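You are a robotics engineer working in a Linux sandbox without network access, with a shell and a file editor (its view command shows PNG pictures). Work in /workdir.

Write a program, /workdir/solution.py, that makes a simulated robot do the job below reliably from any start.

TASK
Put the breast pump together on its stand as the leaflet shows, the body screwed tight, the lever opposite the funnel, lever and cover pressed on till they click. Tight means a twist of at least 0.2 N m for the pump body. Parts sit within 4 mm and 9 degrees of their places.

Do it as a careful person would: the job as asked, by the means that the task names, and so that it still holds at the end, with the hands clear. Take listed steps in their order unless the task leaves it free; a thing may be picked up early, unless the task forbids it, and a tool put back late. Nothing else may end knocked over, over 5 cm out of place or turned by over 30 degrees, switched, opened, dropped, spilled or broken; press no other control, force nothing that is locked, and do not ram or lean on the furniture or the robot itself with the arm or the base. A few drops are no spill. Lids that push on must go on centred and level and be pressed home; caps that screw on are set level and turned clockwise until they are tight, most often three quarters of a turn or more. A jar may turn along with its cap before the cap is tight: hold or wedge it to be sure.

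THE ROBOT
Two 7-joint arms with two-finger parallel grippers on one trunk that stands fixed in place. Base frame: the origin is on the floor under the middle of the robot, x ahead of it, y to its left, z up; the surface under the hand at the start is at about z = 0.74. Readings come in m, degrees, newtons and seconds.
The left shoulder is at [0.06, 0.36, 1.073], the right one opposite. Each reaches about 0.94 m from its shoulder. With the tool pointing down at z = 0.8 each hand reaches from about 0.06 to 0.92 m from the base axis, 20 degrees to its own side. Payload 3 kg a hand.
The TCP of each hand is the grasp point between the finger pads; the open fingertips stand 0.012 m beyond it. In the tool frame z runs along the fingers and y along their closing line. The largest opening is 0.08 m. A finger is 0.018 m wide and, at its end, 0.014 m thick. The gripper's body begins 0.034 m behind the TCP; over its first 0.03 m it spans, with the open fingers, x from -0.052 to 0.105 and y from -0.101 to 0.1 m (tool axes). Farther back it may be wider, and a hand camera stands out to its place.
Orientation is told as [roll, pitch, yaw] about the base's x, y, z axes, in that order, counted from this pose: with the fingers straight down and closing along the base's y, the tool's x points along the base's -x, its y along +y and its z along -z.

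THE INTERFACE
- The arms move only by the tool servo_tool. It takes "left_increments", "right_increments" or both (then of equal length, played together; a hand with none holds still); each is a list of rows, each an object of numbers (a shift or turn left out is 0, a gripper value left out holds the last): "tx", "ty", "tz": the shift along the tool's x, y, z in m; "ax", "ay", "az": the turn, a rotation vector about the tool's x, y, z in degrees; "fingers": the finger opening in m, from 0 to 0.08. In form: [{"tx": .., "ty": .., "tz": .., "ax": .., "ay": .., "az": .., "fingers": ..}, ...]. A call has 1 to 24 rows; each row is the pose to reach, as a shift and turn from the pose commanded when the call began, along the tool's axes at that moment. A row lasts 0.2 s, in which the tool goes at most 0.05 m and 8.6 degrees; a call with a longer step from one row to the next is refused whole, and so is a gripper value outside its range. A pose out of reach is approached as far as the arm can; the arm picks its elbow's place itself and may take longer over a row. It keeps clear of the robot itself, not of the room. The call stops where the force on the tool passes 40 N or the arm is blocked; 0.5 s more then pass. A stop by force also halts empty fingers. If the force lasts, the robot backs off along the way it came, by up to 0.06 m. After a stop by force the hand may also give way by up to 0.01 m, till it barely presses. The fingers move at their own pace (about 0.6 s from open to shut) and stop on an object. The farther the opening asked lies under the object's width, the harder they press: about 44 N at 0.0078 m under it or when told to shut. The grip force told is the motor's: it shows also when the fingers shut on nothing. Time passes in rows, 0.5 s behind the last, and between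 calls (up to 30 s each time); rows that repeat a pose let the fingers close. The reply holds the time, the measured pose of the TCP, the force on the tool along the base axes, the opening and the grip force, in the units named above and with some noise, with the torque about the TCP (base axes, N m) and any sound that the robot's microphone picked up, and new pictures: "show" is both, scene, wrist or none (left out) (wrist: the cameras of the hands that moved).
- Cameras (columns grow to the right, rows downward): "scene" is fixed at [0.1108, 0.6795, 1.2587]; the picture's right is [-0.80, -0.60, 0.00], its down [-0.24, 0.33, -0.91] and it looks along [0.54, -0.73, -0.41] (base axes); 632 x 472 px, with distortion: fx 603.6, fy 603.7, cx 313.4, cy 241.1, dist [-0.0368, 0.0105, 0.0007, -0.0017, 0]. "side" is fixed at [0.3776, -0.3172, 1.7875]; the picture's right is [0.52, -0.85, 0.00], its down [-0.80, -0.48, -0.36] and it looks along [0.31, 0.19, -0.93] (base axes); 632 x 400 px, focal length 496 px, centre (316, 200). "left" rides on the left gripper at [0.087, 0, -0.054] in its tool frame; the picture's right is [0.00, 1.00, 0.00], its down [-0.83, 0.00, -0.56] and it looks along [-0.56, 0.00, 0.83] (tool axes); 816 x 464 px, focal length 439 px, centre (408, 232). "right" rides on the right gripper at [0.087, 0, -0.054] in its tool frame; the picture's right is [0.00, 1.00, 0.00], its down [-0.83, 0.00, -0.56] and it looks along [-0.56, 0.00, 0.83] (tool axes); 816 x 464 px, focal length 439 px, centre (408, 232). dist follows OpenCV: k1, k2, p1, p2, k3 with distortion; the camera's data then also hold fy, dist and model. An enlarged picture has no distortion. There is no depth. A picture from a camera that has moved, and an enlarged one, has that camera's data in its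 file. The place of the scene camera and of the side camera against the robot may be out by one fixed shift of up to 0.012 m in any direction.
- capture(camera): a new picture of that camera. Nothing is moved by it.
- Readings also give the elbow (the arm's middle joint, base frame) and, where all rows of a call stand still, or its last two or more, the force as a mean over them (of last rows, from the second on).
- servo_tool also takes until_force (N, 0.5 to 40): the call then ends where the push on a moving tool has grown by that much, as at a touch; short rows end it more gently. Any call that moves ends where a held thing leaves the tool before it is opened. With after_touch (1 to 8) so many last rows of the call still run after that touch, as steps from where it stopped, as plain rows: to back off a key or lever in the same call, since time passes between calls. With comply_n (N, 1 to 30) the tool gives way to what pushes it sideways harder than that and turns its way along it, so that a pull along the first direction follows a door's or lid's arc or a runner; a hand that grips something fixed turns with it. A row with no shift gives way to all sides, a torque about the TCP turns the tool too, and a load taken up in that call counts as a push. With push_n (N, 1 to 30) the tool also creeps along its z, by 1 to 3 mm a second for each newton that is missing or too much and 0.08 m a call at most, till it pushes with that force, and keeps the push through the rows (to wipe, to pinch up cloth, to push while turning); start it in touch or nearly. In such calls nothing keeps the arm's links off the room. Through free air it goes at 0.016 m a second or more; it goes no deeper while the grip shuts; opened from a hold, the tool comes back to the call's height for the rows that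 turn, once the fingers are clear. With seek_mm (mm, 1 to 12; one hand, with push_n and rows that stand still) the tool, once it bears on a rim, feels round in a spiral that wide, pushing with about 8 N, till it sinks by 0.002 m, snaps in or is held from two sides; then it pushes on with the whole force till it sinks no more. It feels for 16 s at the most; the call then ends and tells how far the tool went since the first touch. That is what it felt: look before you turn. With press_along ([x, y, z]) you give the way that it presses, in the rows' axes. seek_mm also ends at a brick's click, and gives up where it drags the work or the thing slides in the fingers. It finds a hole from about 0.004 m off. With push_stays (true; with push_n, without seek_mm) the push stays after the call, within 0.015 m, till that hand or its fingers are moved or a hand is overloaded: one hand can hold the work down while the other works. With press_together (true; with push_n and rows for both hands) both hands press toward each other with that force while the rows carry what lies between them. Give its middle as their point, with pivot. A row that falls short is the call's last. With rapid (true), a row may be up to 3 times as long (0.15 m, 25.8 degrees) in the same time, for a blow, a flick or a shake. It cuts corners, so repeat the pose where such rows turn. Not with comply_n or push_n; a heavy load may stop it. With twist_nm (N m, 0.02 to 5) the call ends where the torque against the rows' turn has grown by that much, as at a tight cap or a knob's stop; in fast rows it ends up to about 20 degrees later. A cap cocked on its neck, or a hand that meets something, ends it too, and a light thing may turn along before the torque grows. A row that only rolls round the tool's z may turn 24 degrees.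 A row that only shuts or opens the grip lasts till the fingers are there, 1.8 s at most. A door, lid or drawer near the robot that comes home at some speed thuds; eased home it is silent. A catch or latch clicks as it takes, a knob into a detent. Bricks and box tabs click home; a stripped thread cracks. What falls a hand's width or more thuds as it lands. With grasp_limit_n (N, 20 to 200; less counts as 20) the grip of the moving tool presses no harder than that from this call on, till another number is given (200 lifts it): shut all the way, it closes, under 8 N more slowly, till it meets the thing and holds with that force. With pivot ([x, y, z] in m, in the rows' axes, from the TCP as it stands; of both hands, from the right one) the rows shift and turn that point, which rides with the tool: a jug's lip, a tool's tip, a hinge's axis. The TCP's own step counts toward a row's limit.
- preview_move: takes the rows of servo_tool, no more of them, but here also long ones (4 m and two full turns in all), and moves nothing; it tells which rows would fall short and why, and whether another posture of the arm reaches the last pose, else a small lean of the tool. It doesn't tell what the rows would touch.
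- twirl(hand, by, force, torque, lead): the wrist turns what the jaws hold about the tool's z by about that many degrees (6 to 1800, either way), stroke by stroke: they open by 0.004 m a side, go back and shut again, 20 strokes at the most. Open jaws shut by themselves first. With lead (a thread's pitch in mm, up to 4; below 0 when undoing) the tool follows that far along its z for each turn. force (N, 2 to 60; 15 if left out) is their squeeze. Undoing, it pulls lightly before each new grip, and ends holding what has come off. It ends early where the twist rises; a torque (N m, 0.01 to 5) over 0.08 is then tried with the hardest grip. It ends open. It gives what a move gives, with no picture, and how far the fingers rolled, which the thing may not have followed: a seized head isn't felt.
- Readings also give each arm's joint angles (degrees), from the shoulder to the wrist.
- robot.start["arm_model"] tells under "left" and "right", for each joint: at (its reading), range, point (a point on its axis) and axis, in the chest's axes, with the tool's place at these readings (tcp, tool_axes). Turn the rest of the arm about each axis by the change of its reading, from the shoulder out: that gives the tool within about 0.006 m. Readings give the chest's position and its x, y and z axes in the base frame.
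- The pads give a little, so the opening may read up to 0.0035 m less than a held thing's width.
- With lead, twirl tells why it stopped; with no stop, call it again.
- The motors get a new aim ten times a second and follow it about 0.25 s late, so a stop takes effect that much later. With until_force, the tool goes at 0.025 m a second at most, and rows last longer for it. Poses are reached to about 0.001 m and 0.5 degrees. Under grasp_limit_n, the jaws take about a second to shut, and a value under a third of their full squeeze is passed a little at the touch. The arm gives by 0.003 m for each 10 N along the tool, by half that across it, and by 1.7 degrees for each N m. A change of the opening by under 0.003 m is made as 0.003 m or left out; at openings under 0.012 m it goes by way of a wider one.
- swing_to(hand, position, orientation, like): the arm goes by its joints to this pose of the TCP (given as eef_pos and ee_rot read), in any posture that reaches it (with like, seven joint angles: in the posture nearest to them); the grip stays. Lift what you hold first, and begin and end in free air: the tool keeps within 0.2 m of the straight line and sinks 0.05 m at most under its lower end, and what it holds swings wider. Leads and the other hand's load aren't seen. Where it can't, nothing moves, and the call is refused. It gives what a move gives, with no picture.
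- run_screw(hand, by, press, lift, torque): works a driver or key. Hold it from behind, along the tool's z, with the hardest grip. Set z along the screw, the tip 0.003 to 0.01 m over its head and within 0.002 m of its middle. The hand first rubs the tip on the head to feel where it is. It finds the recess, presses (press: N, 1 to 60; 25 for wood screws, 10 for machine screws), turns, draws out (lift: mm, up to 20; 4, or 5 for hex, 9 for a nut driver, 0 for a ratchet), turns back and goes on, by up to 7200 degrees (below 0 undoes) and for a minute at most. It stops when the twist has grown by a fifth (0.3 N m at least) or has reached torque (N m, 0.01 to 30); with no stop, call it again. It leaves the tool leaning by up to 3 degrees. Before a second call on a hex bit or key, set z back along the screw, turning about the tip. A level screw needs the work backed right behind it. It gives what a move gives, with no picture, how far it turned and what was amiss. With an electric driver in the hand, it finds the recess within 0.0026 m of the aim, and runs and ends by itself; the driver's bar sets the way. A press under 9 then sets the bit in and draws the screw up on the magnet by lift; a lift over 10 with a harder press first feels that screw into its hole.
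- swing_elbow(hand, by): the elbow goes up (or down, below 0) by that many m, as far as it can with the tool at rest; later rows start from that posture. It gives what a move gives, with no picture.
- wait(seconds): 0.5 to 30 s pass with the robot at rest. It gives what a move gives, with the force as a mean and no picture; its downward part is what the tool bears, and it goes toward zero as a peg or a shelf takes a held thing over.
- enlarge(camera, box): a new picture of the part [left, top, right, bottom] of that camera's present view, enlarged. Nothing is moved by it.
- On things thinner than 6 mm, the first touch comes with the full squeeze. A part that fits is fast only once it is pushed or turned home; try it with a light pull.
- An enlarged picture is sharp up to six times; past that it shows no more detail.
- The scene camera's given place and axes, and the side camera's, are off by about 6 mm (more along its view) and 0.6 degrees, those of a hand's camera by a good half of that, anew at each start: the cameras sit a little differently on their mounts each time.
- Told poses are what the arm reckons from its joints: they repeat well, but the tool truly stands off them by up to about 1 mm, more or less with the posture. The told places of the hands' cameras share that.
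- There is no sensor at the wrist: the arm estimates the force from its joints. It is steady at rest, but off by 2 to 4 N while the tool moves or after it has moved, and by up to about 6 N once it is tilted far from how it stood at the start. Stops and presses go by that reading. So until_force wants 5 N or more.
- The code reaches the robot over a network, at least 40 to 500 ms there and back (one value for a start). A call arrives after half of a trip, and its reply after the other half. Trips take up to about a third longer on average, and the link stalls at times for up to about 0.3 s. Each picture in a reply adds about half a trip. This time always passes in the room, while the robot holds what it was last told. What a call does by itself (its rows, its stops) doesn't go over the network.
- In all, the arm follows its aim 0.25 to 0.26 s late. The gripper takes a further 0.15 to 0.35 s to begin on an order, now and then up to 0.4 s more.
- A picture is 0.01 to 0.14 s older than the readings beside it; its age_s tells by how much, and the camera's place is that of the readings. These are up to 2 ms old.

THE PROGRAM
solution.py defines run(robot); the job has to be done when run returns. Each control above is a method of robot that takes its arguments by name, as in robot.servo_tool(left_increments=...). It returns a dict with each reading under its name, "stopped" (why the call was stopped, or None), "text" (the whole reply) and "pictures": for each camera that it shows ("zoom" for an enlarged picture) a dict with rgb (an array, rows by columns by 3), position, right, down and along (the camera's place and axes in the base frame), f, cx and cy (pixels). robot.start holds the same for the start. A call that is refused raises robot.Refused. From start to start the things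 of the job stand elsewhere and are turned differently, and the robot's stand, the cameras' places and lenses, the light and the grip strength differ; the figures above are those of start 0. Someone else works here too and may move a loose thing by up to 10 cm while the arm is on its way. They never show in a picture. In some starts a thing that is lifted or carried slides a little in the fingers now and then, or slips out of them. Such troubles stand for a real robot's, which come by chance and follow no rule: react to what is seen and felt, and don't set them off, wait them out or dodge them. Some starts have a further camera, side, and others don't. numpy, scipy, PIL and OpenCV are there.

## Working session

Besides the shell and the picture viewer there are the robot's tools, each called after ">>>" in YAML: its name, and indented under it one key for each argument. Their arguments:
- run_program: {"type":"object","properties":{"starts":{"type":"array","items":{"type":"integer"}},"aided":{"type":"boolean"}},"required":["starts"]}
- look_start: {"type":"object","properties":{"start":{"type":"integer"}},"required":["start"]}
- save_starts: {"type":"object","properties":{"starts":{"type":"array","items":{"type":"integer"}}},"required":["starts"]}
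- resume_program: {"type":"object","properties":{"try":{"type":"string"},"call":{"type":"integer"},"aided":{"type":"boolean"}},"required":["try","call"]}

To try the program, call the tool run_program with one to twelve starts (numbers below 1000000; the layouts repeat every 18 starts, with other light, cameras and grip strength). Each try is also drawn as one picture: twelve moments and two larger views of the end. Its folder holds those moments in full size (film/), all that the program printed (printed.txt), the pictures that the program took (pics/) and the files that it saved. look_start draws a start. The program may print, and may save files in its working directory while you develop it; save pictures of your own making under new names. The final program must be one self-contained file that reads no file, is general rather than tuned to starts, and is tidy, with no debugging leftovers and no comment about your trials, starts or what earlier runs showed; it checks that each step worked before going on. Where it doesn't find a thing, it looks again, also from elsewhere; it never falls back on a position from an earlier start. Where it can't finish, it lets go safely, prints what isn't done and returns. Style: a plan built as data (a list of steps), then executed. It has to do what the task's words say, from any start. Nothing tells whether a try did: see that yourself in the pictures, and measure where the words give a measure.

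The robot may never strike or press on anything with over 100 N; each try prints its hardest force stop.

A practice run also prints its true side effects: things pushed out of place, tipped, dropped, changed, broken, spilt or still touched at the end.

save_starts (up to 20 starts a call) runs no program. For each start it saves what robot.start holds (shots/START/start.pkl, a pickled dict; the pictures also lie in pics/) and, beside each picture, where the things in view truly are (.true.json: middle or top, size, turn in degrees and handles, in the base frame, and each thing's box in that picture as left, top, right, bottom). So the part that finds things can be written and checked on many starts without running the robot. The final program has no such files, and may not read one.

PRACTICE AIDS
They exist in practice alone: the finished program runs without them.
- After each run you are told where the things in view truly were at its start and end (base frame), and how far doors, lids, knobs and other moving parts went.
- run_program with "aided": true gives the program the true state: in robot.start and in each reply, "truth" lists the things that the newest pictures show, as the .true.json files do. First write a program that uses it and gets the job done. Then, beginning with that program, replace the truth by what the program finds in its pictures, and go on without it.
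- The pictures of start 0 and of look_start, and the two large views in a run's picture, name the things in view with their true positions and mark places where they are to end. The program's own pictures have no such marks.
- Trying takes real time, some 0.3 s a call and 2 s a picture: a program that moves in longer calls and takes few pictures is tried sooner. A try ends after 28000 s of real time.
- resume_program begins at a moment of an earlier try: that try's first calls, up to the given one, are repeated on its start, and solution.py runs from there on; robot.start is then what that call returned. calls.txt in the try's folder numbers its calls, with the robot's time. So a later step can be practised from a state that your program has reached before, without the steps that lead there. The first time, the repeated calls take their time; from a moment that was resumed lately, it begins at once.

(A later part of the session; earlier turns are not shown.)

View /workdir/tmp/a.png

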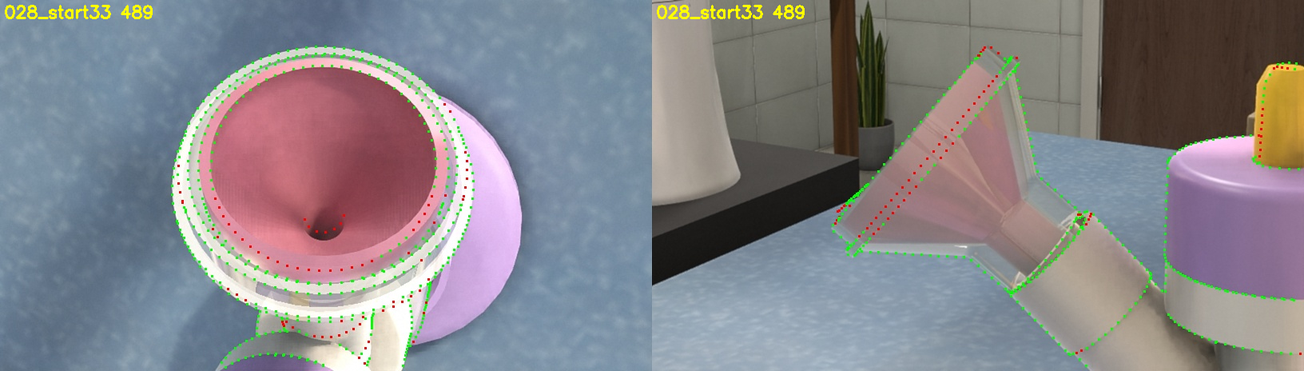

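```bash
cd /workdir && wc -l src/*.py && cat src/i_job.py src/z_plan.py
```

```text
   323 src/a_geometry.py
    58 src/b_shapes.py
   179 src/c_fit.py
   177 src/d_find.py
   219 src/e_arm.py
   183 src/f_hand.py
   242 src/g_scene.py
   210 src/h_fetch.py
   422 src/i_job.py
    50 src/z_plan.py
  2063 total
# ------------------------------------------------------------------ putting the parts together

def above(height):
    return frame(height * MM * Z)


def upright(pose):
    return turn_onto(pose[:3, 2], Z, pose[:3, 3]) @ pose


@dataclass
class Seat:
    """Where a part belongs on another, in mm.

    The part travels `depth` once the two overlap, and is let go `short` of its place. Fingertips that are
    `span` apart can press on its face at the height `top`.
    """
    onto: str
    place: np.ndarray
    depth: float
    top: float
    span: float = 0
    short: float = 0
    thread: float = 0
    clicks: bool = False
    keyed: bool = False
    slanted: bool = False


SEATS = {
    "bottle": Seat("stand", above(12), 34, 94, span=20),
    "valve": Seat("bottle", above(82), 12, 24),
    "body": Seat("bottle", above(81), 25, 80, span=26, short=6, thread=7),
    "diaphragm": Seat("body", above(64), 16, 24, span=26),
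    "stem": Seat("diaphragm", above(4.3), 20, 45.7),
    "lever": Seat("body", above(70), 43, 22.8, span=20, clicks=True, keyed=True),
    "funnel": Seat("body", PORT @ above(-18), 18, 59, span=40, slanted=True),
    "cushion": Seat("funnel", above(14), 45, 44, span=36, short=7, slanted=True),
    "cover": Seat("funnel", above(53), 6, 24, clicks=True, slanted=True),
}
SAG = frame(np.array([1.3, 0, 19.1]) * MM) @ turn(Y, 5.5) @ above(-18)  # the funnel's play in the port
PITCH = 3
SIDE_RUN_UP = 0.135
IN_STAND = slack(3, 0.7, 1, 8)
ON_SEAT = slack(2, 3, 3, 8)
LIGHT_PUSH, FIRM_PUSH, TIGHT = 6, 32, 0.6


class Assembly(Handling):
    def __init__(self, robot):
        self.fitter = None
        super().__init__(robot)

    def set_out(self, name):
        """Sets the stand where both hands can work on it."""
        if name not in self.things:
            raise Setback(f"the {name} isn't found")
        part = self.things[name]
        goal = self.free_spot(part)
        log("spot", goal[:3, 3], part.centre)
        if norm((goal - part.pose)[:3, 3]) > 5 * MM or part.pose[2, 2] < 0.99:
            hand, tool, joints = self.fetch(name, goal @ SPINS, self.hands)
            self.lay_down(hand, tool, joints)
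            self.inspect(hand, part)
        if part.pose[2, 2] < 0.99:
            raise Setback(f"the {name} isn't upright")
        part.pose = frame(np.r_[part.centre[:2], TABLE])
        self.pump.append(name)

    # -------------------------------------------------------------- measuring at the pump

    def column(self):
        """What stands in the stand, from the top down and put back at its known height; or else the stand."""
        column = self.built(1)[::-1]
        for thing in column:
            thing.pose = frame((TABLE + SEATS["bottle"].place[2, 3] - column[-1].pose[2, 3]) * Z) @ thing.pose
        return column or self.built()

    def goal(self, name, out=0):
        return self.things[SEATS[name].onto].pose @ SEATS[name].place @ above(out)

    def home(self, name):
        """Where a part comes to rest once it is let go."""
        return self.goal(name) @ (SAG if name == "funnel" else above(SEATS[name].thread * (name not in self.pump)))

    def offset(self, name, place):
        """How far a part is above a place and beside it, in mm, and by how many degrees it is askew."""
        pose = inv(place) @ self.things[name].pose
        askew = norm(difference(np.eye(4), pose)[1]) if SEATS[name].keyed else angle(pose[:3, 2], Z)
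        return np.array([pose[2, 3] / MM, norm(pose[:2, 3]) / MM, askew])

    def within(self, name, out, beside, askew):
        return (np.abs(self.offset(name, self.home(name))) < (out, beside, askew)).all()

    def locate_pump(self, column, views):
        spins = [turn(Z, spin, column[-1].centre) for spin in ((0, 8, -8, 18, -18) if "body" in self.pump else (0,))]
        found = refit(column, IN_STAND, views, self.things.values(), spins + nudges(4 * MM)[1:], enough=0.66)
        if found < 0.33:
            log("lost", found, shot(views, column, self))
            raise Setback("the pump isn't where it was")

    def measure(self, hands, focus):
        """Fits the first hand's load and the pump to close views from the hands."""
        part, column = hands[0].load, self.column()
        points = np.vstack([thing.points for thing in column])
        views = self.close_views(hands, np.vstack([points[norm(points - focus) < 0.07], part.points]))
        was, hold = column[0].pose, hands[0].hold  # dev
        self.check_load(hands[0], views)
        self.locate_pump(column, views)
        traces = fit([([part], LOOSE), (column, IN_STAND)], views, self.things.values(), 2 * MM, rounds=2)
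        log("measure", support(traces, [part]), support(traces, column), "pump", (column[0].pose - was)[:3, 3] * 1000, difference(was, column[0].pose)[1], angle(column[-1].pose[:3, 2], Z), "hold", (inv(hands[0].tool) @ part.pose - hold)[:3, 3] * 1000, shot(views, [part] + column, self))
        hands[0].take_on(part)

    def review(self, name, hands):
        """Measures how a part sits on the pump."""
        part, column = self.things[name], [thing for thing in self.column() if thing is not self.things[name]]
        if name not in self.pump:
            part.pose = frame(self.home(name)[:3, 3], (turn_onto(part.pose[:3, 2], self.home(name)[:3, 2]) @ part.pose)[:3, :3])
        views = self.close_views(hands, np.vstack([part.points, self.things[SEATS[name].onto].points]))
        self.locate_pump([part] + column if name in self.pump else column, views)
        astray = [above(out) for out in (0, 4, -4, 9)]
        astray += [turn(Z, spin) for spin in ([] if part.shape.round else sorted(wrap(AROUND[1:]), key=abs))]
        astray += [above(tilt / 2) @ turn(axis, tilt, part.shape.centre) for tilt in (14, 28) for axis in (X, Y, -X, -Y)]
        found = refit([part], ON_SEAT, views, self.things.values(), part.pose @ np.array(astray) @ inv(part.pose), 0.5)
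        traces = fit([([part], ON_SEAT), (column, IN_STAND)], views, self.things.values(), 2 * MM, rounds=2)
        pale = part.shape.colour != "white" and share_of(["table", "white"], part, views[0], colour_labels(views[0])) > 0.85
        log("review", name, found, support(traces, column), self.offset(name, self.home(name)), share_of(["table", "white"], part, views[0], colour_labels(views[0])), shot(views, [part] + column, self))
        tru(self, name, SEATS[name].onto)  # dev
        if found < 0.3 or pale:
            raise self.lost(part, "isn't on the pump")

    # -------------------------------------------------------------- fitting a part

    def insert(self, name):
        """Puts a part in its place. One that isn't seen on the table may have fallen into it."""
        self.things.setdefault(name, Thing(SHAPES[name], self.home(name)))
        seat, hands = SEATS[name], [self.fitter] if SEATS[name].slanted else self.hands
        if self.holder() or not self.within(name, 14, 5, 15):
            hand = self.put_in(name, hands)
        else:
            hand, tool, joints = self.pressing(name, hands)
            self.travel(hand, backed(tool, HOVER), joints, 0.08)
        for presses in range(3):
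            self.review(name, self.onlookers(hand, self.things[name].points, hand.joints[None]))
            if seat.clicks:
                home = self.within(name, 4, 4, 9) if self.clicks else presses == 2 and self.within(name, 1.2, 2.5, 7)
            else:
                home = self.within(name, 3 if seat.thread else 2.3, 2.5, 5.5)
            if home:
                self.pump.append(name)
                self.clicks = 0
                return
            if presses == 2 or not self.within(name, 14, 5, 15):
                raise Setback(f"the {name} doesn't sit right")
            self.press(name, hand, FIRM_PUSH if seat.clicks else LIGHT_PUSH + 2)

    def onlookers(self, hand, points, postures):
        hand.busy = True
        return [hand] + [hand.other] * self.watch(hand.other, points, postures)

    def put_in(self, name, hands):
        """Fetches a part, lines it up with its seat, puts it in and lets go. Returns the hand that did it."""
        part, seat = self.things[name], SEATS[name]
        try:
            hand, tool, joints = self.fetch(name, self.goal(name, seat.short) @ SPINS[:1 if seat.keyed else None], hands)
        except Unreachable:
            if self.fitter and norm(part.centre - self.things["stand"].centre) < 0.16:
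                self.make_room(part)
            raise
        axis = self.goal(name)[:3, 2]
        line = np.array([frame((out - seat.short) * MM * axis) @ tool for out in (seat.depth + 18, 0, seat.depth + 50)])
        postures = hand.arm.solve(line, joints)[0]
        self.travel(hand, line[2], postures[2])
        if seat.slanted:
            self.back_up(hand)
        hands = [hand] if seat.slanted else self.onlookers(hand, carry(self.goal(name, seat.depth / 2), part.shape.points), postures)
        hand.move(line[0])
        self.line_up(name, hands)

        def remaining():
            return self.offset(name, self.goal(name, seat.short))[0] * MM

        axis, unloaded, self.clicks = self.goal(name)[:3, 2], hand.force, 0
        hand.slide(frame(-remaining() * axis) @ hand.aim, 4 * MM, until_force=15)
        if not self.clicks:
            force, beyond = (FIRM_PUSH, 8 * MM) if seat.clicks else (LIGHT_PUSH, 3 * MM)
            self.push(hand, -axis, force, unloaded, remaining() + beyond)
        log("pushed", self.clicks, self.offset(name, self.goal(name, seat.short)))
        if not self.clicks:
            hand.slide(hand.tool, 3 * MM)
            self.measure(hands, part.centre)
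            log("seen", self.offset(name, self.goal(name, seat.short)))
            if remaining() > 6 * MM:
                hand.slide(frame((seat.depth + 10) * MM * axis) @ hand.aim, 5 * MM)
                raise Setback(f"the {name} caught on its way in")
        hand.let_go()
        if seat.slanted:
            self.unbrace(hand.other)
        return hand

    def line_up(self, name, hands):
        """Brings the held part before its seat, till the pictures show it in line."""
        part, hand, out = self.things[name], hands[0], SEATS[name].depth + 7
        for lap in range(5):
            self.measure(hands, self.goal(name, out)[:3, 3])
            goal = self.goal(name, out)
            if not SEATS[name].keyed:
                goal = frame(goal[:3, 3], (turn_onto(part.pose[:3, 2], goal[:3, 2]) @ part.pose)[:3, :3])
            log("line up", difference(part.pose, goal)[0] * 1000, difference(part.pose, goal)[1])
            settled = lap and close_to(part.pose, goal, 1.5, 2)
            if not close_to(part.pose, goal, 30, 15):
                break
            hand.move(goal @ inv(part.pose) @ hand.aim, 6 * MM)
            if settled:
                return
        raise Setback(f"the {name} can't be lined up")

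    def pressing(self, name, hands):
        """The hand, pose and posture before it that best put the fingertips just over a part."""
        seat, part = SEATS[name], self.things[name]
        proud = carry(inv(self.home(name)), part.points)[:, 2].max() / MM
        tools = self.home(name) @ SPINS @ grip_pose(max(proud, seat.top) + 4, 0, 0, 12)
        choices = []
        for hand in hands:
            joints, costs = self.appraise(hand, tools, seat.span * MM, np.zeros(len(tools)), self.cloud(part), 0)
            choices += zip(costs + np.abs(joints - hand.joints).max(1) / 100, itertools.repeat(hand), tools, joints)
        cost, *best = cheapest(choices)
        if not np.isfinite(cost):
            raise Setback(f"the {name} can't be reached")
        return best

    def press(self, name, hand, force):
        """Presses a part home with the fingertips."""
        seat, (hand, tool, joints) = SEATS[name], self.pressing(name, [hand])
        self.travel(hand, backed(tool, 0.04), joints, seat.span * MM)
        if seat.slanted:
            self.back_up(hand)
        unloaded = hand.force
        hand.slide(tool, 5 * MM, until_force=15)
        self.push(hand, tool[:3, 2], force, unloaded, 0.022)
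        hand.draw_back(HOVER)
        if seat.slanted:
            self.unbrace(hand.other)

    # -------------------------------------------------------------- holding the bottle and turning the body

    def side_holds(self, hand, bearings, cloud):
        """Poses that hold the bottle from the side, pointing along the bearings; their postures and costs."""
        bottle = self.things["bottle"].pose
        base = frame(bottle[:3, 3]) @ turn_onto(Z, bottle[:3, 2])
        tools = np.array([base @ grip_pose(60, around, -63, 8) for around in bearings])
        return tools, *self.appraise(hand, tools, 0.07, np.zeros(len(tools)), cloud, 5 * MM, SIDE_RUN_UP)

    def brace(self, hand, bearings):
        tools, joints, costs = self.side_holds(hand, bearings, self.cloud(*self.built()))
        cost, tool, joints = cheapest(zip(costs, tools, joints))
        log("brace", hand.name, bearings[np.argmin(costs)], cost)
        if not np.isfinite(cost):
            raise Setback("there is no room to hold the bottle")
        hand.other.busy = True
        self.travel(hand, *hand.arm.behind(tool, joints, SIDE_RUN_UP), 0.07)
        self.close_on(hand, tool, 0.053, SHAPES["bottle"])
        hand.busy = True

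    def back_up(self, hand):
        """Has the other hand hold the bottle, with a finger behind it, while this one works on the port."""
        self.brace(hand.other, self.port_bearing() + np.array([-100, -90, 90, 100]))

    def unbrace(self, hand):
        hand.let_go(SIDE_RUN_UP, 0.071)

    def make_room(self, part):
        """Slides the pump away from a part that lies under it."""
        self.travel(self.fitter, self.rest(self.fitter))
        self.back_up(self.fitter)
        holder, cloud = self.fitter.other, self.cloud(*self.built())
        points, obstacles = np.vstack([thing.points for thing in self.built()]), cKDTree(cloud)
        shifts = np.array([frame(0.06 * spin[:3, 0]) for spin in SPINS[::2]])
        costs = [-100 * norm((carry(shift, points) - part.centre)[:, :2]).min()
                 if obstacles.query(carry(shift, points))[0].min() > 6 * MM else np.inf for shift in shifts]
        costs = self.appraise(holder, shifts @ holder.aim, 0.07, costs, cloud, 5 * MM, SIDE_RUN_UP)[1]
        cost, shift = cheapest(zip(costs, shifts))
        log("shift", cost, shift[:3, 3])
        if np.isfinite(cost):
            holder.move(shift @ holder.aim, 5 * MM)
            for thing in self.built():
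                thing.pose = shift @ thing.pose
        self.unbrace(holder)

    def grip_ring(self, hand, way, arounds=(0, 180)):
        """Takes the body from above, so that the wrist has the most room to turn that way: 1 is clockwise."""
        body = self.things["body"]
        if hand.load:
            hand.let_go(0.05)
        grasps = np.array([grip_pose(66, around, 0, 3.5) for around in arounds])
        joints, costs = hand.arm.solve(body.pose @ grasps)
        k = np.argmax(np.where(np.isfinite(costs), hand.arm.roll_room(joints, way), -1))
        self.travel(hand, backed(body.pose @ grasps[k], 0.05), joints[k], 0.064)
        self.review("body", [hand])
        self.close_on(hand, upright(body.pose @ above(66)) @ above(-66) @ grasps[k], 0.05, body.shape)
        hand.take_on(body)

    def stroke(self, hand, degrees, press=False, step=12, **options):
        """Rolls the hand clockwise; with press, it leans on the thread and follows it down."""
        rolls = np.linspace(0, degrees, int(abs(degrees) / step) + 2)
        sinks = (2 + rolls * PITCH / 360) * press
        return hand.servo([above(-sink) @ hand.aim @ turn(Z, roll) for roll, sink in zip(rolls, sinks)], **options)

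    def turn_body(self, hand, degrees, press=False):
        way = np.sign(degrees)
        while degrees * way > 3:
            if not hand.load or hand.arm.roll_room(hand.joints, way) < min(abs(degrees), 100):
                self.grip_ring(hand, way)
            part = way * np.clip(hand.arm.roll_room(hand.joints, way), 3, abs(degrees))
            self.stroke(hand, part, press)
            log("stroke", part, hand.force, hand.torque, hand.joints)
            degrees -= part

    def port_bearing(self):
        return bearing(self.things["body"].pose[:3, 0])

    def screw(self, name):
        """Runs the body down its thread, then holds the bottle and tightens it."""
        body, choices = self.things[name], []
        for holder in self.hands:
            costs = self.side_holds(holder, AROUND, self.cloud(*self.built()))[2]
            starts = np.array([frame(body.pose[:3, 3]) @ grip_pose(66, around + 225, 0, 3.5) for around in AROUND])
            joints, awkward = holder.other.arm.solve(starts)
            costs += awkward + np.maximum(70 - holder.other.arm.roll_room(joints, 1), 0) / 10
            choices += [(cost, holder, around) for cost, around in zip(costs, AROUND)]
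        cost, holder, around = cheapest(choices)
        hand, least = holder.other, max(self.offset(name, self.goal(name))[0] - 0.5, 0) * 360 / PITCH
        log("screw", cost, holder.name, around, least)
        self.travel(holder, self.rest(holder))
        self.turn_body(hand, least + (self.port_bearing() - least - around - 45) % 360, press=True)
        self.grip_ring(hand, 1, [180])
        self.brace(holder, [around])
        self.tighten(hand, holder)
        self.unbrace(holder)
        hand.let_go(0.05)
        self.review(name, self.onlookers(hand, body.points, hand.joints[None]))
        if not self.within(name, 2, 2, 4):
            raise Setback(f"the {name} hasn't gone down its thread")

    def tighten(self, hand, holder):
        """Turns till the twist has stopped three strokes in a row. To go back, the bottle is let turn along."""
        start, stops = hand.aim, 0
        for _ in range(40):
            room = min(90 - difference(start, hand.aim)[1][2], hand.arm.roll_room(hand.joints, 1))
            if room < 15:
                holder.open(0.062)
                hand.slide(start)
                holder.grip(0.053, SHAPES["bottle"])
                continue
            stops = stops + 1 if self.stroke(hand, room, step=3, twist_nm=TIGHT) else 0
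            log("tighten", stops, difference(start, hand.tool)[1], hand.torque, holder.torque)
            if stops == 3:
                return
        raise Setback("the body doesn't get tight")

    def face(self, name):
        """Turns the pump in its stand so that one hand can work on the port while the other holds the bottle."""
        body, choices = self.things[name], []
        cloud = self.cloud(*(thing for part, thing in self.things.items() if part not in (*FIXTURES, "cushion", "cover")))
        for hand in self.hands:
            tools, holding, costs = self.side_holds(hand.other, AROUND, cloud)
            holders = hand.other.arm.spheres(hand.other.arm.solve(tools, holding)[0])
            far = sum(not np.isfinite(self.taking(hand, part, grasps_of(part).seating)[1].min())
                      for part, seat in SEATS.items() if seat.slanted and part in self.things)
            for k, side in itertools.product(np.flatnonzero(np.isfinite(costs)), (-95, 95)):
                port = frame(body.pose[:3, 3]) @ turn(Z, AROUND[k] + side) @ PORT
                tools = np.array([port @ grip_pose(50, around, 0, 0) for around in AROUND[::3]])
                joints, awkward = hand.arm.solve(tools)
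                awkward += hand.arm.solve(backed(tools, 0.1), joints)[1]
                gaps = norm(hand.arm.spheres(joints)[:, :, None] - holders[k]) - Arm.RADII - Arm.RADII[:, None]
                awkward += 3 * np.exp(-gaps.min((1, 2)) / 0.02)
                choices.append((costs[k] + np.sort(awkward)[1] / 2 + 3 * far, hand, AROUND[k] + side))
        cost, self.fitter, around = cheapest(choices)
        log("face", cost, self.fitter.name, around, self.port_bearing())
        hand = min(self.hands, key=lambda hand: norm(hand.tool[:3, 3] - body.centre))
        self.travel(hand.other, self.rest(hand.other))
        self.turn_body(hand, wrap(self.port_bearing() - around))
        if hand.load:
            hand.let_go()
            self.review(name, [hand])

    def straighten(self, name):
        """Presses on the pump from above if the work on the port has left it leaning in its stand."""
        if angle(self.things["bottle"].pose[:3, 2], Z) > 1.8:
            hand = self.pressing("lever", self.hands)[0]
            self.press("lever", hand, LIGHT_PUSH + 6)
            self.review(name, self.onlookers(hand, self.things[name].points, hand.joints[None]))

    # -------------------------------------------------------------- after a setback, and at the end

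    def step_back(self):
        """Lets go of the pump and draws both hands back. A part that is carried stays in its hand."""
        for hand in sorted(self.hands, key=lambda hand: hand.load is not None):
            hand.slide(hand.tool, 5 * MM)
            if hand.girth and (hand.load is None or hand.load in self.built()):
                hand.let_go(0.12, 0.07)
            else:
                hand.draw_back(0.06)

    def get_ready(self, setbacks):
        """After a setback, finds everything anew; but a part that is still in the hand first gets another try."""
        for hand in self.hands:
            hand.busy = False
        if setbacks:
            self.step_back()
        if not self.things or (setbacks and not (self.holder() and setbacks % 2)):
            if self.holder():
                self.put_aside(self.holder())
            self.survey()

    def clear_away(self):
        if self.holder():
            self.put_aside(self.holder())
        for hand in self.hands:
            self.travel(hand, self.rest(hand))


PLAN = [
    (Assembly.set_out, "stand"),
    (Assembly.insert, "bottle"),
    (Assembly.insert, "valve"),
    (Assembly.insert, "body"),
    (Assembly.screw, "body"),
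    (Assembly.face, "body"),
    (Assembly.insert, "diaphragm"),
    (Assembly.insert, "stem"),
    (Assembly.insert, "lever"),
    (Assembly.insert, "funnel"),
    (Assembly.insert, "cushion"),
    (Assembly.insert, "cover"),
    (Assembly.straighten, "cover"),
]
ATTEMPTS = 8


def carry_out(job, plan):
    """Works through the plan, going back to any part that has come off again. Returns the steps left undone."""
    done, setbacks, attempts = 0, 0, [0] * len(plan)
    done = _S["done"]  # dev
    while done < len(plan) and attempts[done] < ATTEMPTS:
        attempts[done] += 1
        try:
            job.get_ready(setbacks)
            done = next((k for k in range(done) if plan[k][1] not in job.pump), done)
            action, name = plan[done]
            _S["done"] = done  # dev
            log("STEP", action.__name__, name, setbacks)
            action(job, name)
            done, setbacks = done + 1, 0
        except Setback as setback:
            log("SETBACK", setback)
            print(f"Setback: {setback}")
            setbacks += 1
    return plan[done:]


def run(robot):
    job = Assembly(robot)
    undone = carry_out(job, PLAN)
    with suppress(Setback):
        if undone:
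            job.step_back()
        job.clear_away()
    if undone:
        print("Not done:", ", ".join(f"{action.__name__} {name}" for action, name in undone))
    else:
        print("The pump is put together.")
```

```bash
cd /workdir && cat src/g_scene.py
```

```text
# ------------------------------------------------------------------ the bench: what is where, and ways through it

REST = (0.40, 0.44, 1.13)
# Places to look from, for the left hand: x, y, pitch and yaw. The right hand mirrors them.
LOOKOUTS = [(0.38, 0.2, 8, 0), (0.6, 0.2, 10, 70), (0.72, 0.3, 0, 5), (0.68, 0.5, 5, -30), (0.52, 0.52, 8, -90),
            (0.6, 0.24, 12, -125)]
MORE_LOOKOUTS = [(0.4, 0.25, 10, -75), (0.3, 0.18, 20, -15), (0.33, 0.42, 10, 20), (0.42, 0.4, 5, 95),
                 (0.72, 0.42, 0, 45), (0.72, 0.5, 0, -75)]
# What is sought, how, and the least merit of a match. What is still missing at the end may have fallen over.
SEARCHES = [(["leaflet"], resting_poses, 1.05), (["block", "post", "stand"], resting_poses, 1.05),
            (list(SHAPES), resting_poses, 1.3), (list(SHAPES), tumbled_poses, 1.0)]


class Bench:
    def __init__(self, robot):
        self.robot, self.clicks = robot, 0
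        self.things, self.pump, self.table_top = {}, [], None
        self.hands = left, right = [Hand(self.call, name, robot.start) for name in ("left", "right")]
        left.other, right.other = right, left

    def call(self, control, **arguments):
        try:
            reply = getattr(self.robot, control)(**arguments)
        except self.robot.Refused as refusal:
            raise Refusal(f"{control} was refused: {refusal}") from refusal
        if "out of reach" in reply["text"] and not reply["stopped"]:
            reply["stopped"] = "out of reach"
        for hand in self.hands if "left_eef_pos" in reply else ():
            hand.read(reply)
            if reply["stopped"]:
                hand.aim = hand.tool
        self.clicks += any(sound in reply["text"].partition("heard")[2] for sound in ("snap", "click"))
        if "left the tool" in (reply["stopped"] or ""):
            self.call("wait", seconds=1)
        for hand in self.hands:
            if hand.load and hand.width < 0.25 * hand.girth:
                raise self.lost(hand.load, "has slipped out of the fingers")
        return reply

    def lost(self, part, how):
        """Forgets where a part is, and returns the setback."""
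        name = next(name for name, thing in self.things.items() if thing is part)
        if name not in self.pump:
            del self.things[name]
        for hand in self.hands:
            if hand.load is part:
                hand.forget()
        return Setback(f"the {name} {how}")

    def cloud(self, *without):
        """Points on all that stands on the table."""
        skipped = list(without) + [hand.load for hand in self.hands]
        return np.vstack([np.zeros((1, 3))] + [thing.points for thing in self.things.values() if thing not in skipped])

    def built(self, first=0):
        return [self.things[name] for name in self.pump[first:]]

    # -------------------------------------------------------------- moving

    def clearances(self, hand, path, obstacles):
        """For each posture, the room round the arm, its gripper and its load."""
        hull = hand.hull()
        points = np.concatenate([hand.arm.spheres(path), carry(hand.arm.tools(path), hull)], axis=1)
        room = np.minimum(obstacles.query(points, distance_upper_bound=0.13)[0], points[..., 2] - TABLE)
        return np.minimum((room - np.r_[Arm.RADII, np.zeros(len(hull))]).min(1), 0.06)

    def waypoints(self, hand, ends):
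        """The two postures, some near each of them, and the hand's rest."""
        arm, tools = hand.arm, hand.arm.tools(ends)
        shifted = [arm.solve(poses, ends)[0] for distance in (0.06, 0.13, 0.2, 0.28)
                   for poses in (frame(distance * Z) @ tools, backed(tools, distance))]
        bent = [np.clip(ends + sign * 15 * np.eye(7)[k], arm.low, arm.high) for k in (0, 1, 3, 4, 5) for sign in (-1, 1)]
        return np.vstack([ends, *shifted, *bent, arm.solve(self.rest(hand)[None])[0]])

    def way(self, hand, joints):
        """The corners of a short and clear path to a posture, or None. A leg is checked once it looks best."""
        obstacles = cKDTree(np.vstack([thinned(self.cloud(), 8 * MM), hand.other.cloud()]))
        stops = self.waypoints(hand, np.array([hand.joints, joints]))
        needed = min(0.035, 0.8 * self.clearances(hand, stops[:2], obstacles).min() - 3 * MM)
        costs, checked = 20 + norm(stops - stops[:, None]), set()
        while True:
            route, following = [0], dijkstra(costs, indices=1, return_predecessors=True)[1]
            while following[route[-1]] >= 0:
                route.append(following[route[-1]])
            legs = {tuple(sorted(leg)) for leg in zip(route, route[1:])} - checked
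            if not legs:
                return stops[route[1:]] if route[1:] else None
            checked |= legs
            for a, b in legs:
                room = self.clearances(hand, between(stops[a], stops[b], 3), obstacles)
                costs[[a, b], [b, a]] += 300 * np.maximum(0.045 - room, 0).sum() if room.min() >= needed else np.inf

    def travel(self, hand, goal, joints=None, opening=None):
        """Takes a hand to a pose, clear of everything. The other hand makes way if it has to and may."""
        (joints,), (awkward,) = hand.arm.solve(goal[None], joints)
        if not np.isfinite(awkward):
            raise Setback(f"a place is out of the {hand.name} arm's reach")
        crowded = self.clearances(hand, joints[None], cKDTree(hand.other.cloud()))[0] < 0.055
        path = self.way(hand, joints)
        if (crowded or path is None) and not hand.other.busy:
            was_busy, hand.busy = hand.busy, True
            self.travel(hand.other, self.rest(hand.other))
            hand.busy, path = was_busy, self.way(hand, joints)
        if path is None:
            raise Setback(f"no clear way for the {hand.name} arm")
        for stop in path:
            hand.go(stop)
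        hand.move(goal, opening=opening)

    def rest(self, hand):
        return tool_pose(np.multiply(REST, (1, hand.side, 1)))

    def appraise(self, hand, tools, openings, costs, cloud, least=2.5 * MM, run_up=0.045):
        """Adds to each pose's cost what it takes to come at it along the tool's z. Also gives the postures before."""
        joints, costs = np.zeros((len(tools), 7)), np.array(costs, float)
        openings, obstacles = np.broadcast_to(openings, len(tools)), cKDTree(cloud)
        apart = norm(cloud - tools[:, :3, 3].mean(0))
        near = np.vstack([cloud[apart < 0.08], thinned(cloud[(apart >= 0.08) & (apart < 0.235 + run_up)], 7 * MM)])

        def charge(live, room, floor, scale):
            costs[live] += np.where(room > floor, np.exp((floor - np.maximum(room, floor)) / scale), np.inf)

        live = np.isfinite(costs)
        for room, floor, scale in zip(table_room(tools[live], openings[live]), (2 * MM, 7 * MM), (2 * MM, 8 * MM)):
            charge(live, room, floor, scale)
        live = np.isfinite(costs)
        there, awkward = hand.arm.solve(tools[live])
        joints[live], before = hand.arm.solve(backed(tools[live], HOVER), there)
        costs[live] += (awkward + before) / 2
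        spheres = hand.arm.spheres(there)
        room = np.minimum(obstacles.query(spheres, distance_upper_bound=0.12)[0], spheres[..., 2] - TABLE)
        charge(live, (room - Arm.RADII).min(1), 5 * MM, 0.01)
        for back in np.arange(0, run_up, 0.022):
            live = np.isfinite(costs)
            tips, palm = finger_room(backed(tools[live], back), openings[live], near)
            charge(live, tips, least, 2 * max(least, 0) + MM)
            charge(live, palm, least + 3 * MM, 8 * MM)
        return joints, costs

    # -------------------------------------------------------------- looking

    def tour(self, lookouts):
        views = []
        for x, y, pitch, yaw in lookouts:
            for hand in self.hands:
                lookout = tool_pose((x, y * hand.side, 1.15), (0, pitch, yaw * hand.side))
                if np.isfinite(hand.arm.solve(lookout[None])[1][0]):
                    self.travel(hand, lookout, opening=0.08)
                    views.append(hand.look())
        return views

    def survey(self):
        """Finds everything anew. The first survey also settles how the cameras sit on the hands."""
        first, views = not self.things, self.tour(LOOKOUTS)
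        anchors = [(pad, hand.zoom(pad.points)) for hand in self.hands
                   for pad in fingers(hand.tool, hand.width, PAD)] if first else []
        if not self.recognise(views, anchors):
            self.recognise(views + self.tour(MORE_LOOKOUTS), anchors)

    def recognise(self, views, anchors):
        cameras, before = [hand.camera for hand in self.hands] if anchors else [], self.things
        if anchors:
            fit([], [view for _, view in anchors], reach=10 * MM, cameras=cameras, anchors=anchors, rounds=4)
            for view in views:
                view.play = slack(2, 2, 0.3, 0.3)
        overview, found = Overview(views), {}
        unmoved = {name: thing for name, thing in before.items()
                   if not any(vanished(thing, view, labels) for view, labels in zip(views, overview.labels))}
        for names, guesses, least in SEARCHES:
            missing = [name for name in names if name not in found]
            found |= find(missing, guesses, least, overview, list(found.values()))
            if self.pump and names[-1] == "stand":
                self.follow_stand(found.get("stand"), views)
                self.count_losses(overview)
                found |= {name: before[name] for name in self.pump}
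            if anchors and missing and len(found) > 2:
                for view in views:
                    view.play = POSTURE
                fit([([thing], resting_slack(thing)) for thing in found.values()], views, reach=8 * MM, spacing=2,
                    cameras=cameras, anchors=anchors)
        self.things = unmoved | found
        self.table_top = ndimage.distance_transform_edt(overview.top) * CELL
        log("survey", {n: (t.centre * 1000).round().tolist() + [round(angle(t.pose[:3, 2], Z))] for n, t in found.items()}, [difference(np.eye(4), h.camera.mount) for h in self.hands])
        return len(self.things) == len(SHAPES)

    def follow_stand(self, seen, views):
        """Carries what is built along with the stand, if that has been seen elsewhere."""
        if seen and norm((seen.centre - self.things["stand"].centre)[:2]) > 4 * MM:
            shift = frame((seen.centre - self.things["stand"].centre) * (1, 1, 0))
            spins = range(0, 360, 15) if "body" in self.pump else [0]
            refit(self.built(), STANDING, views, (), [turn(Z, spin, seen.centre) @ shift for spin in spins], enough=1)

    def count_losses(self, overview):
        """Strikes off what is no longer on the pump."""
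        for k, thing in enumerate(self.built()):
            if sum(vanished(thing, view, labels) for view, labels in zip(overview.views, overview.labels)) > 1:
                del self.pump[k:]

    def close_views(self, hands, points):
        return [hand.zoom(points, 10 * MM, POSTURE if k else FIXED) for k, hand in enumerate(hands)]

    def inspect(self, hand, part):
        """Takes a close look at a part and at what is round it. Tells whether it lies as expected."""
        view, expected = hand.look(), part.pose
        labels = colour_labels(view)
        for thing in self.things.values():
            if thing is not part and vanished(thing, view, labels):
                log("changed", shot([view], list(self.things.values()), self))
                raise self.lost(thing, "has been moved")
        view, foot = hand.zoom(part.points), frame(np.r_[part.centre[:2], TABLE])
        other_rests = [foot @ turn(Z, spin) @ rest @ inv(part.pose) for rest in part.shape.rests
                       for spin in ([0] if part.shape.round and abs(rest[2, 2]) > 0.999 else AROUND[::2])]
        found = refit([part], resting_slack(part), [view], self.things.values(), nudges(4 * MM))
        if found < 0.5:
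            found = refit([part], LYING, [view], self.things.values(), nudges(10 * MM) + other_rests)
        log("inspect", found, part.centre * 1000, shot([view], [part], self))
        if found < 0.38:
            raise self.lost(part, "isn't where it was")
        return close_to(expected, part.pose, 8, 15)

    def watch(self, hand, points, worker_joints):
        """Brings a free hand's camera to where it sees some points past the other arm. Tells if it could."""
        target, worker = points.mean(0), hand.other
        tools = np.array([frame(target) @ turn(Z, around) @ turn(Y, 90 + slope) @ turn(Z, 90) @ frame(-distance * Z)
                          @ inv(hand.eye) for around in AROUND for slope in (15, 25, 35) for distance in (0.3, 0.37)])
        joints, costs = hand.arm.solve(tools)
        live = np.flatnonzero(np.isfinite(costs))
        room = self.clearances(hand, joints[live], cKDTree(np.vstack([self.cloud(), worker.cloud(worker_joints)])))
        costs[live[room < 0.05]] = np.inf
        working = worker.arm.tools(worker_joints[:1])[0]
        for k in np.flatnonzero(np.isfinite(costs)):
            eye = (tools[k] @ hand.eye)[:3, 3]
            hidden = np.any([thing.hides(points[::25], eye) for thing in gripper(working, worker.width)], axis=0)
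            costs[k] += 5 * hidden.mean() + 2 * (unit(eye - target) @ unit((working @ worker.eye)[:3, 3] - target)) ** 2
            costs[k] += np.abs(joints[k] - hand.joints).max() / 200
        best = np.argmin(costs)
        log("watch", hand.name, costs[best], tools[best][:3, 3], tool_angles(tools[best]))
        if np.isfinite(costs[best]) and not close_to(hand.tool, tools[best], 25, 4):
            self.travel(hand, tools[best], joints[best], 0.08)
        return bool(np.isfinite(costs[best]))
```

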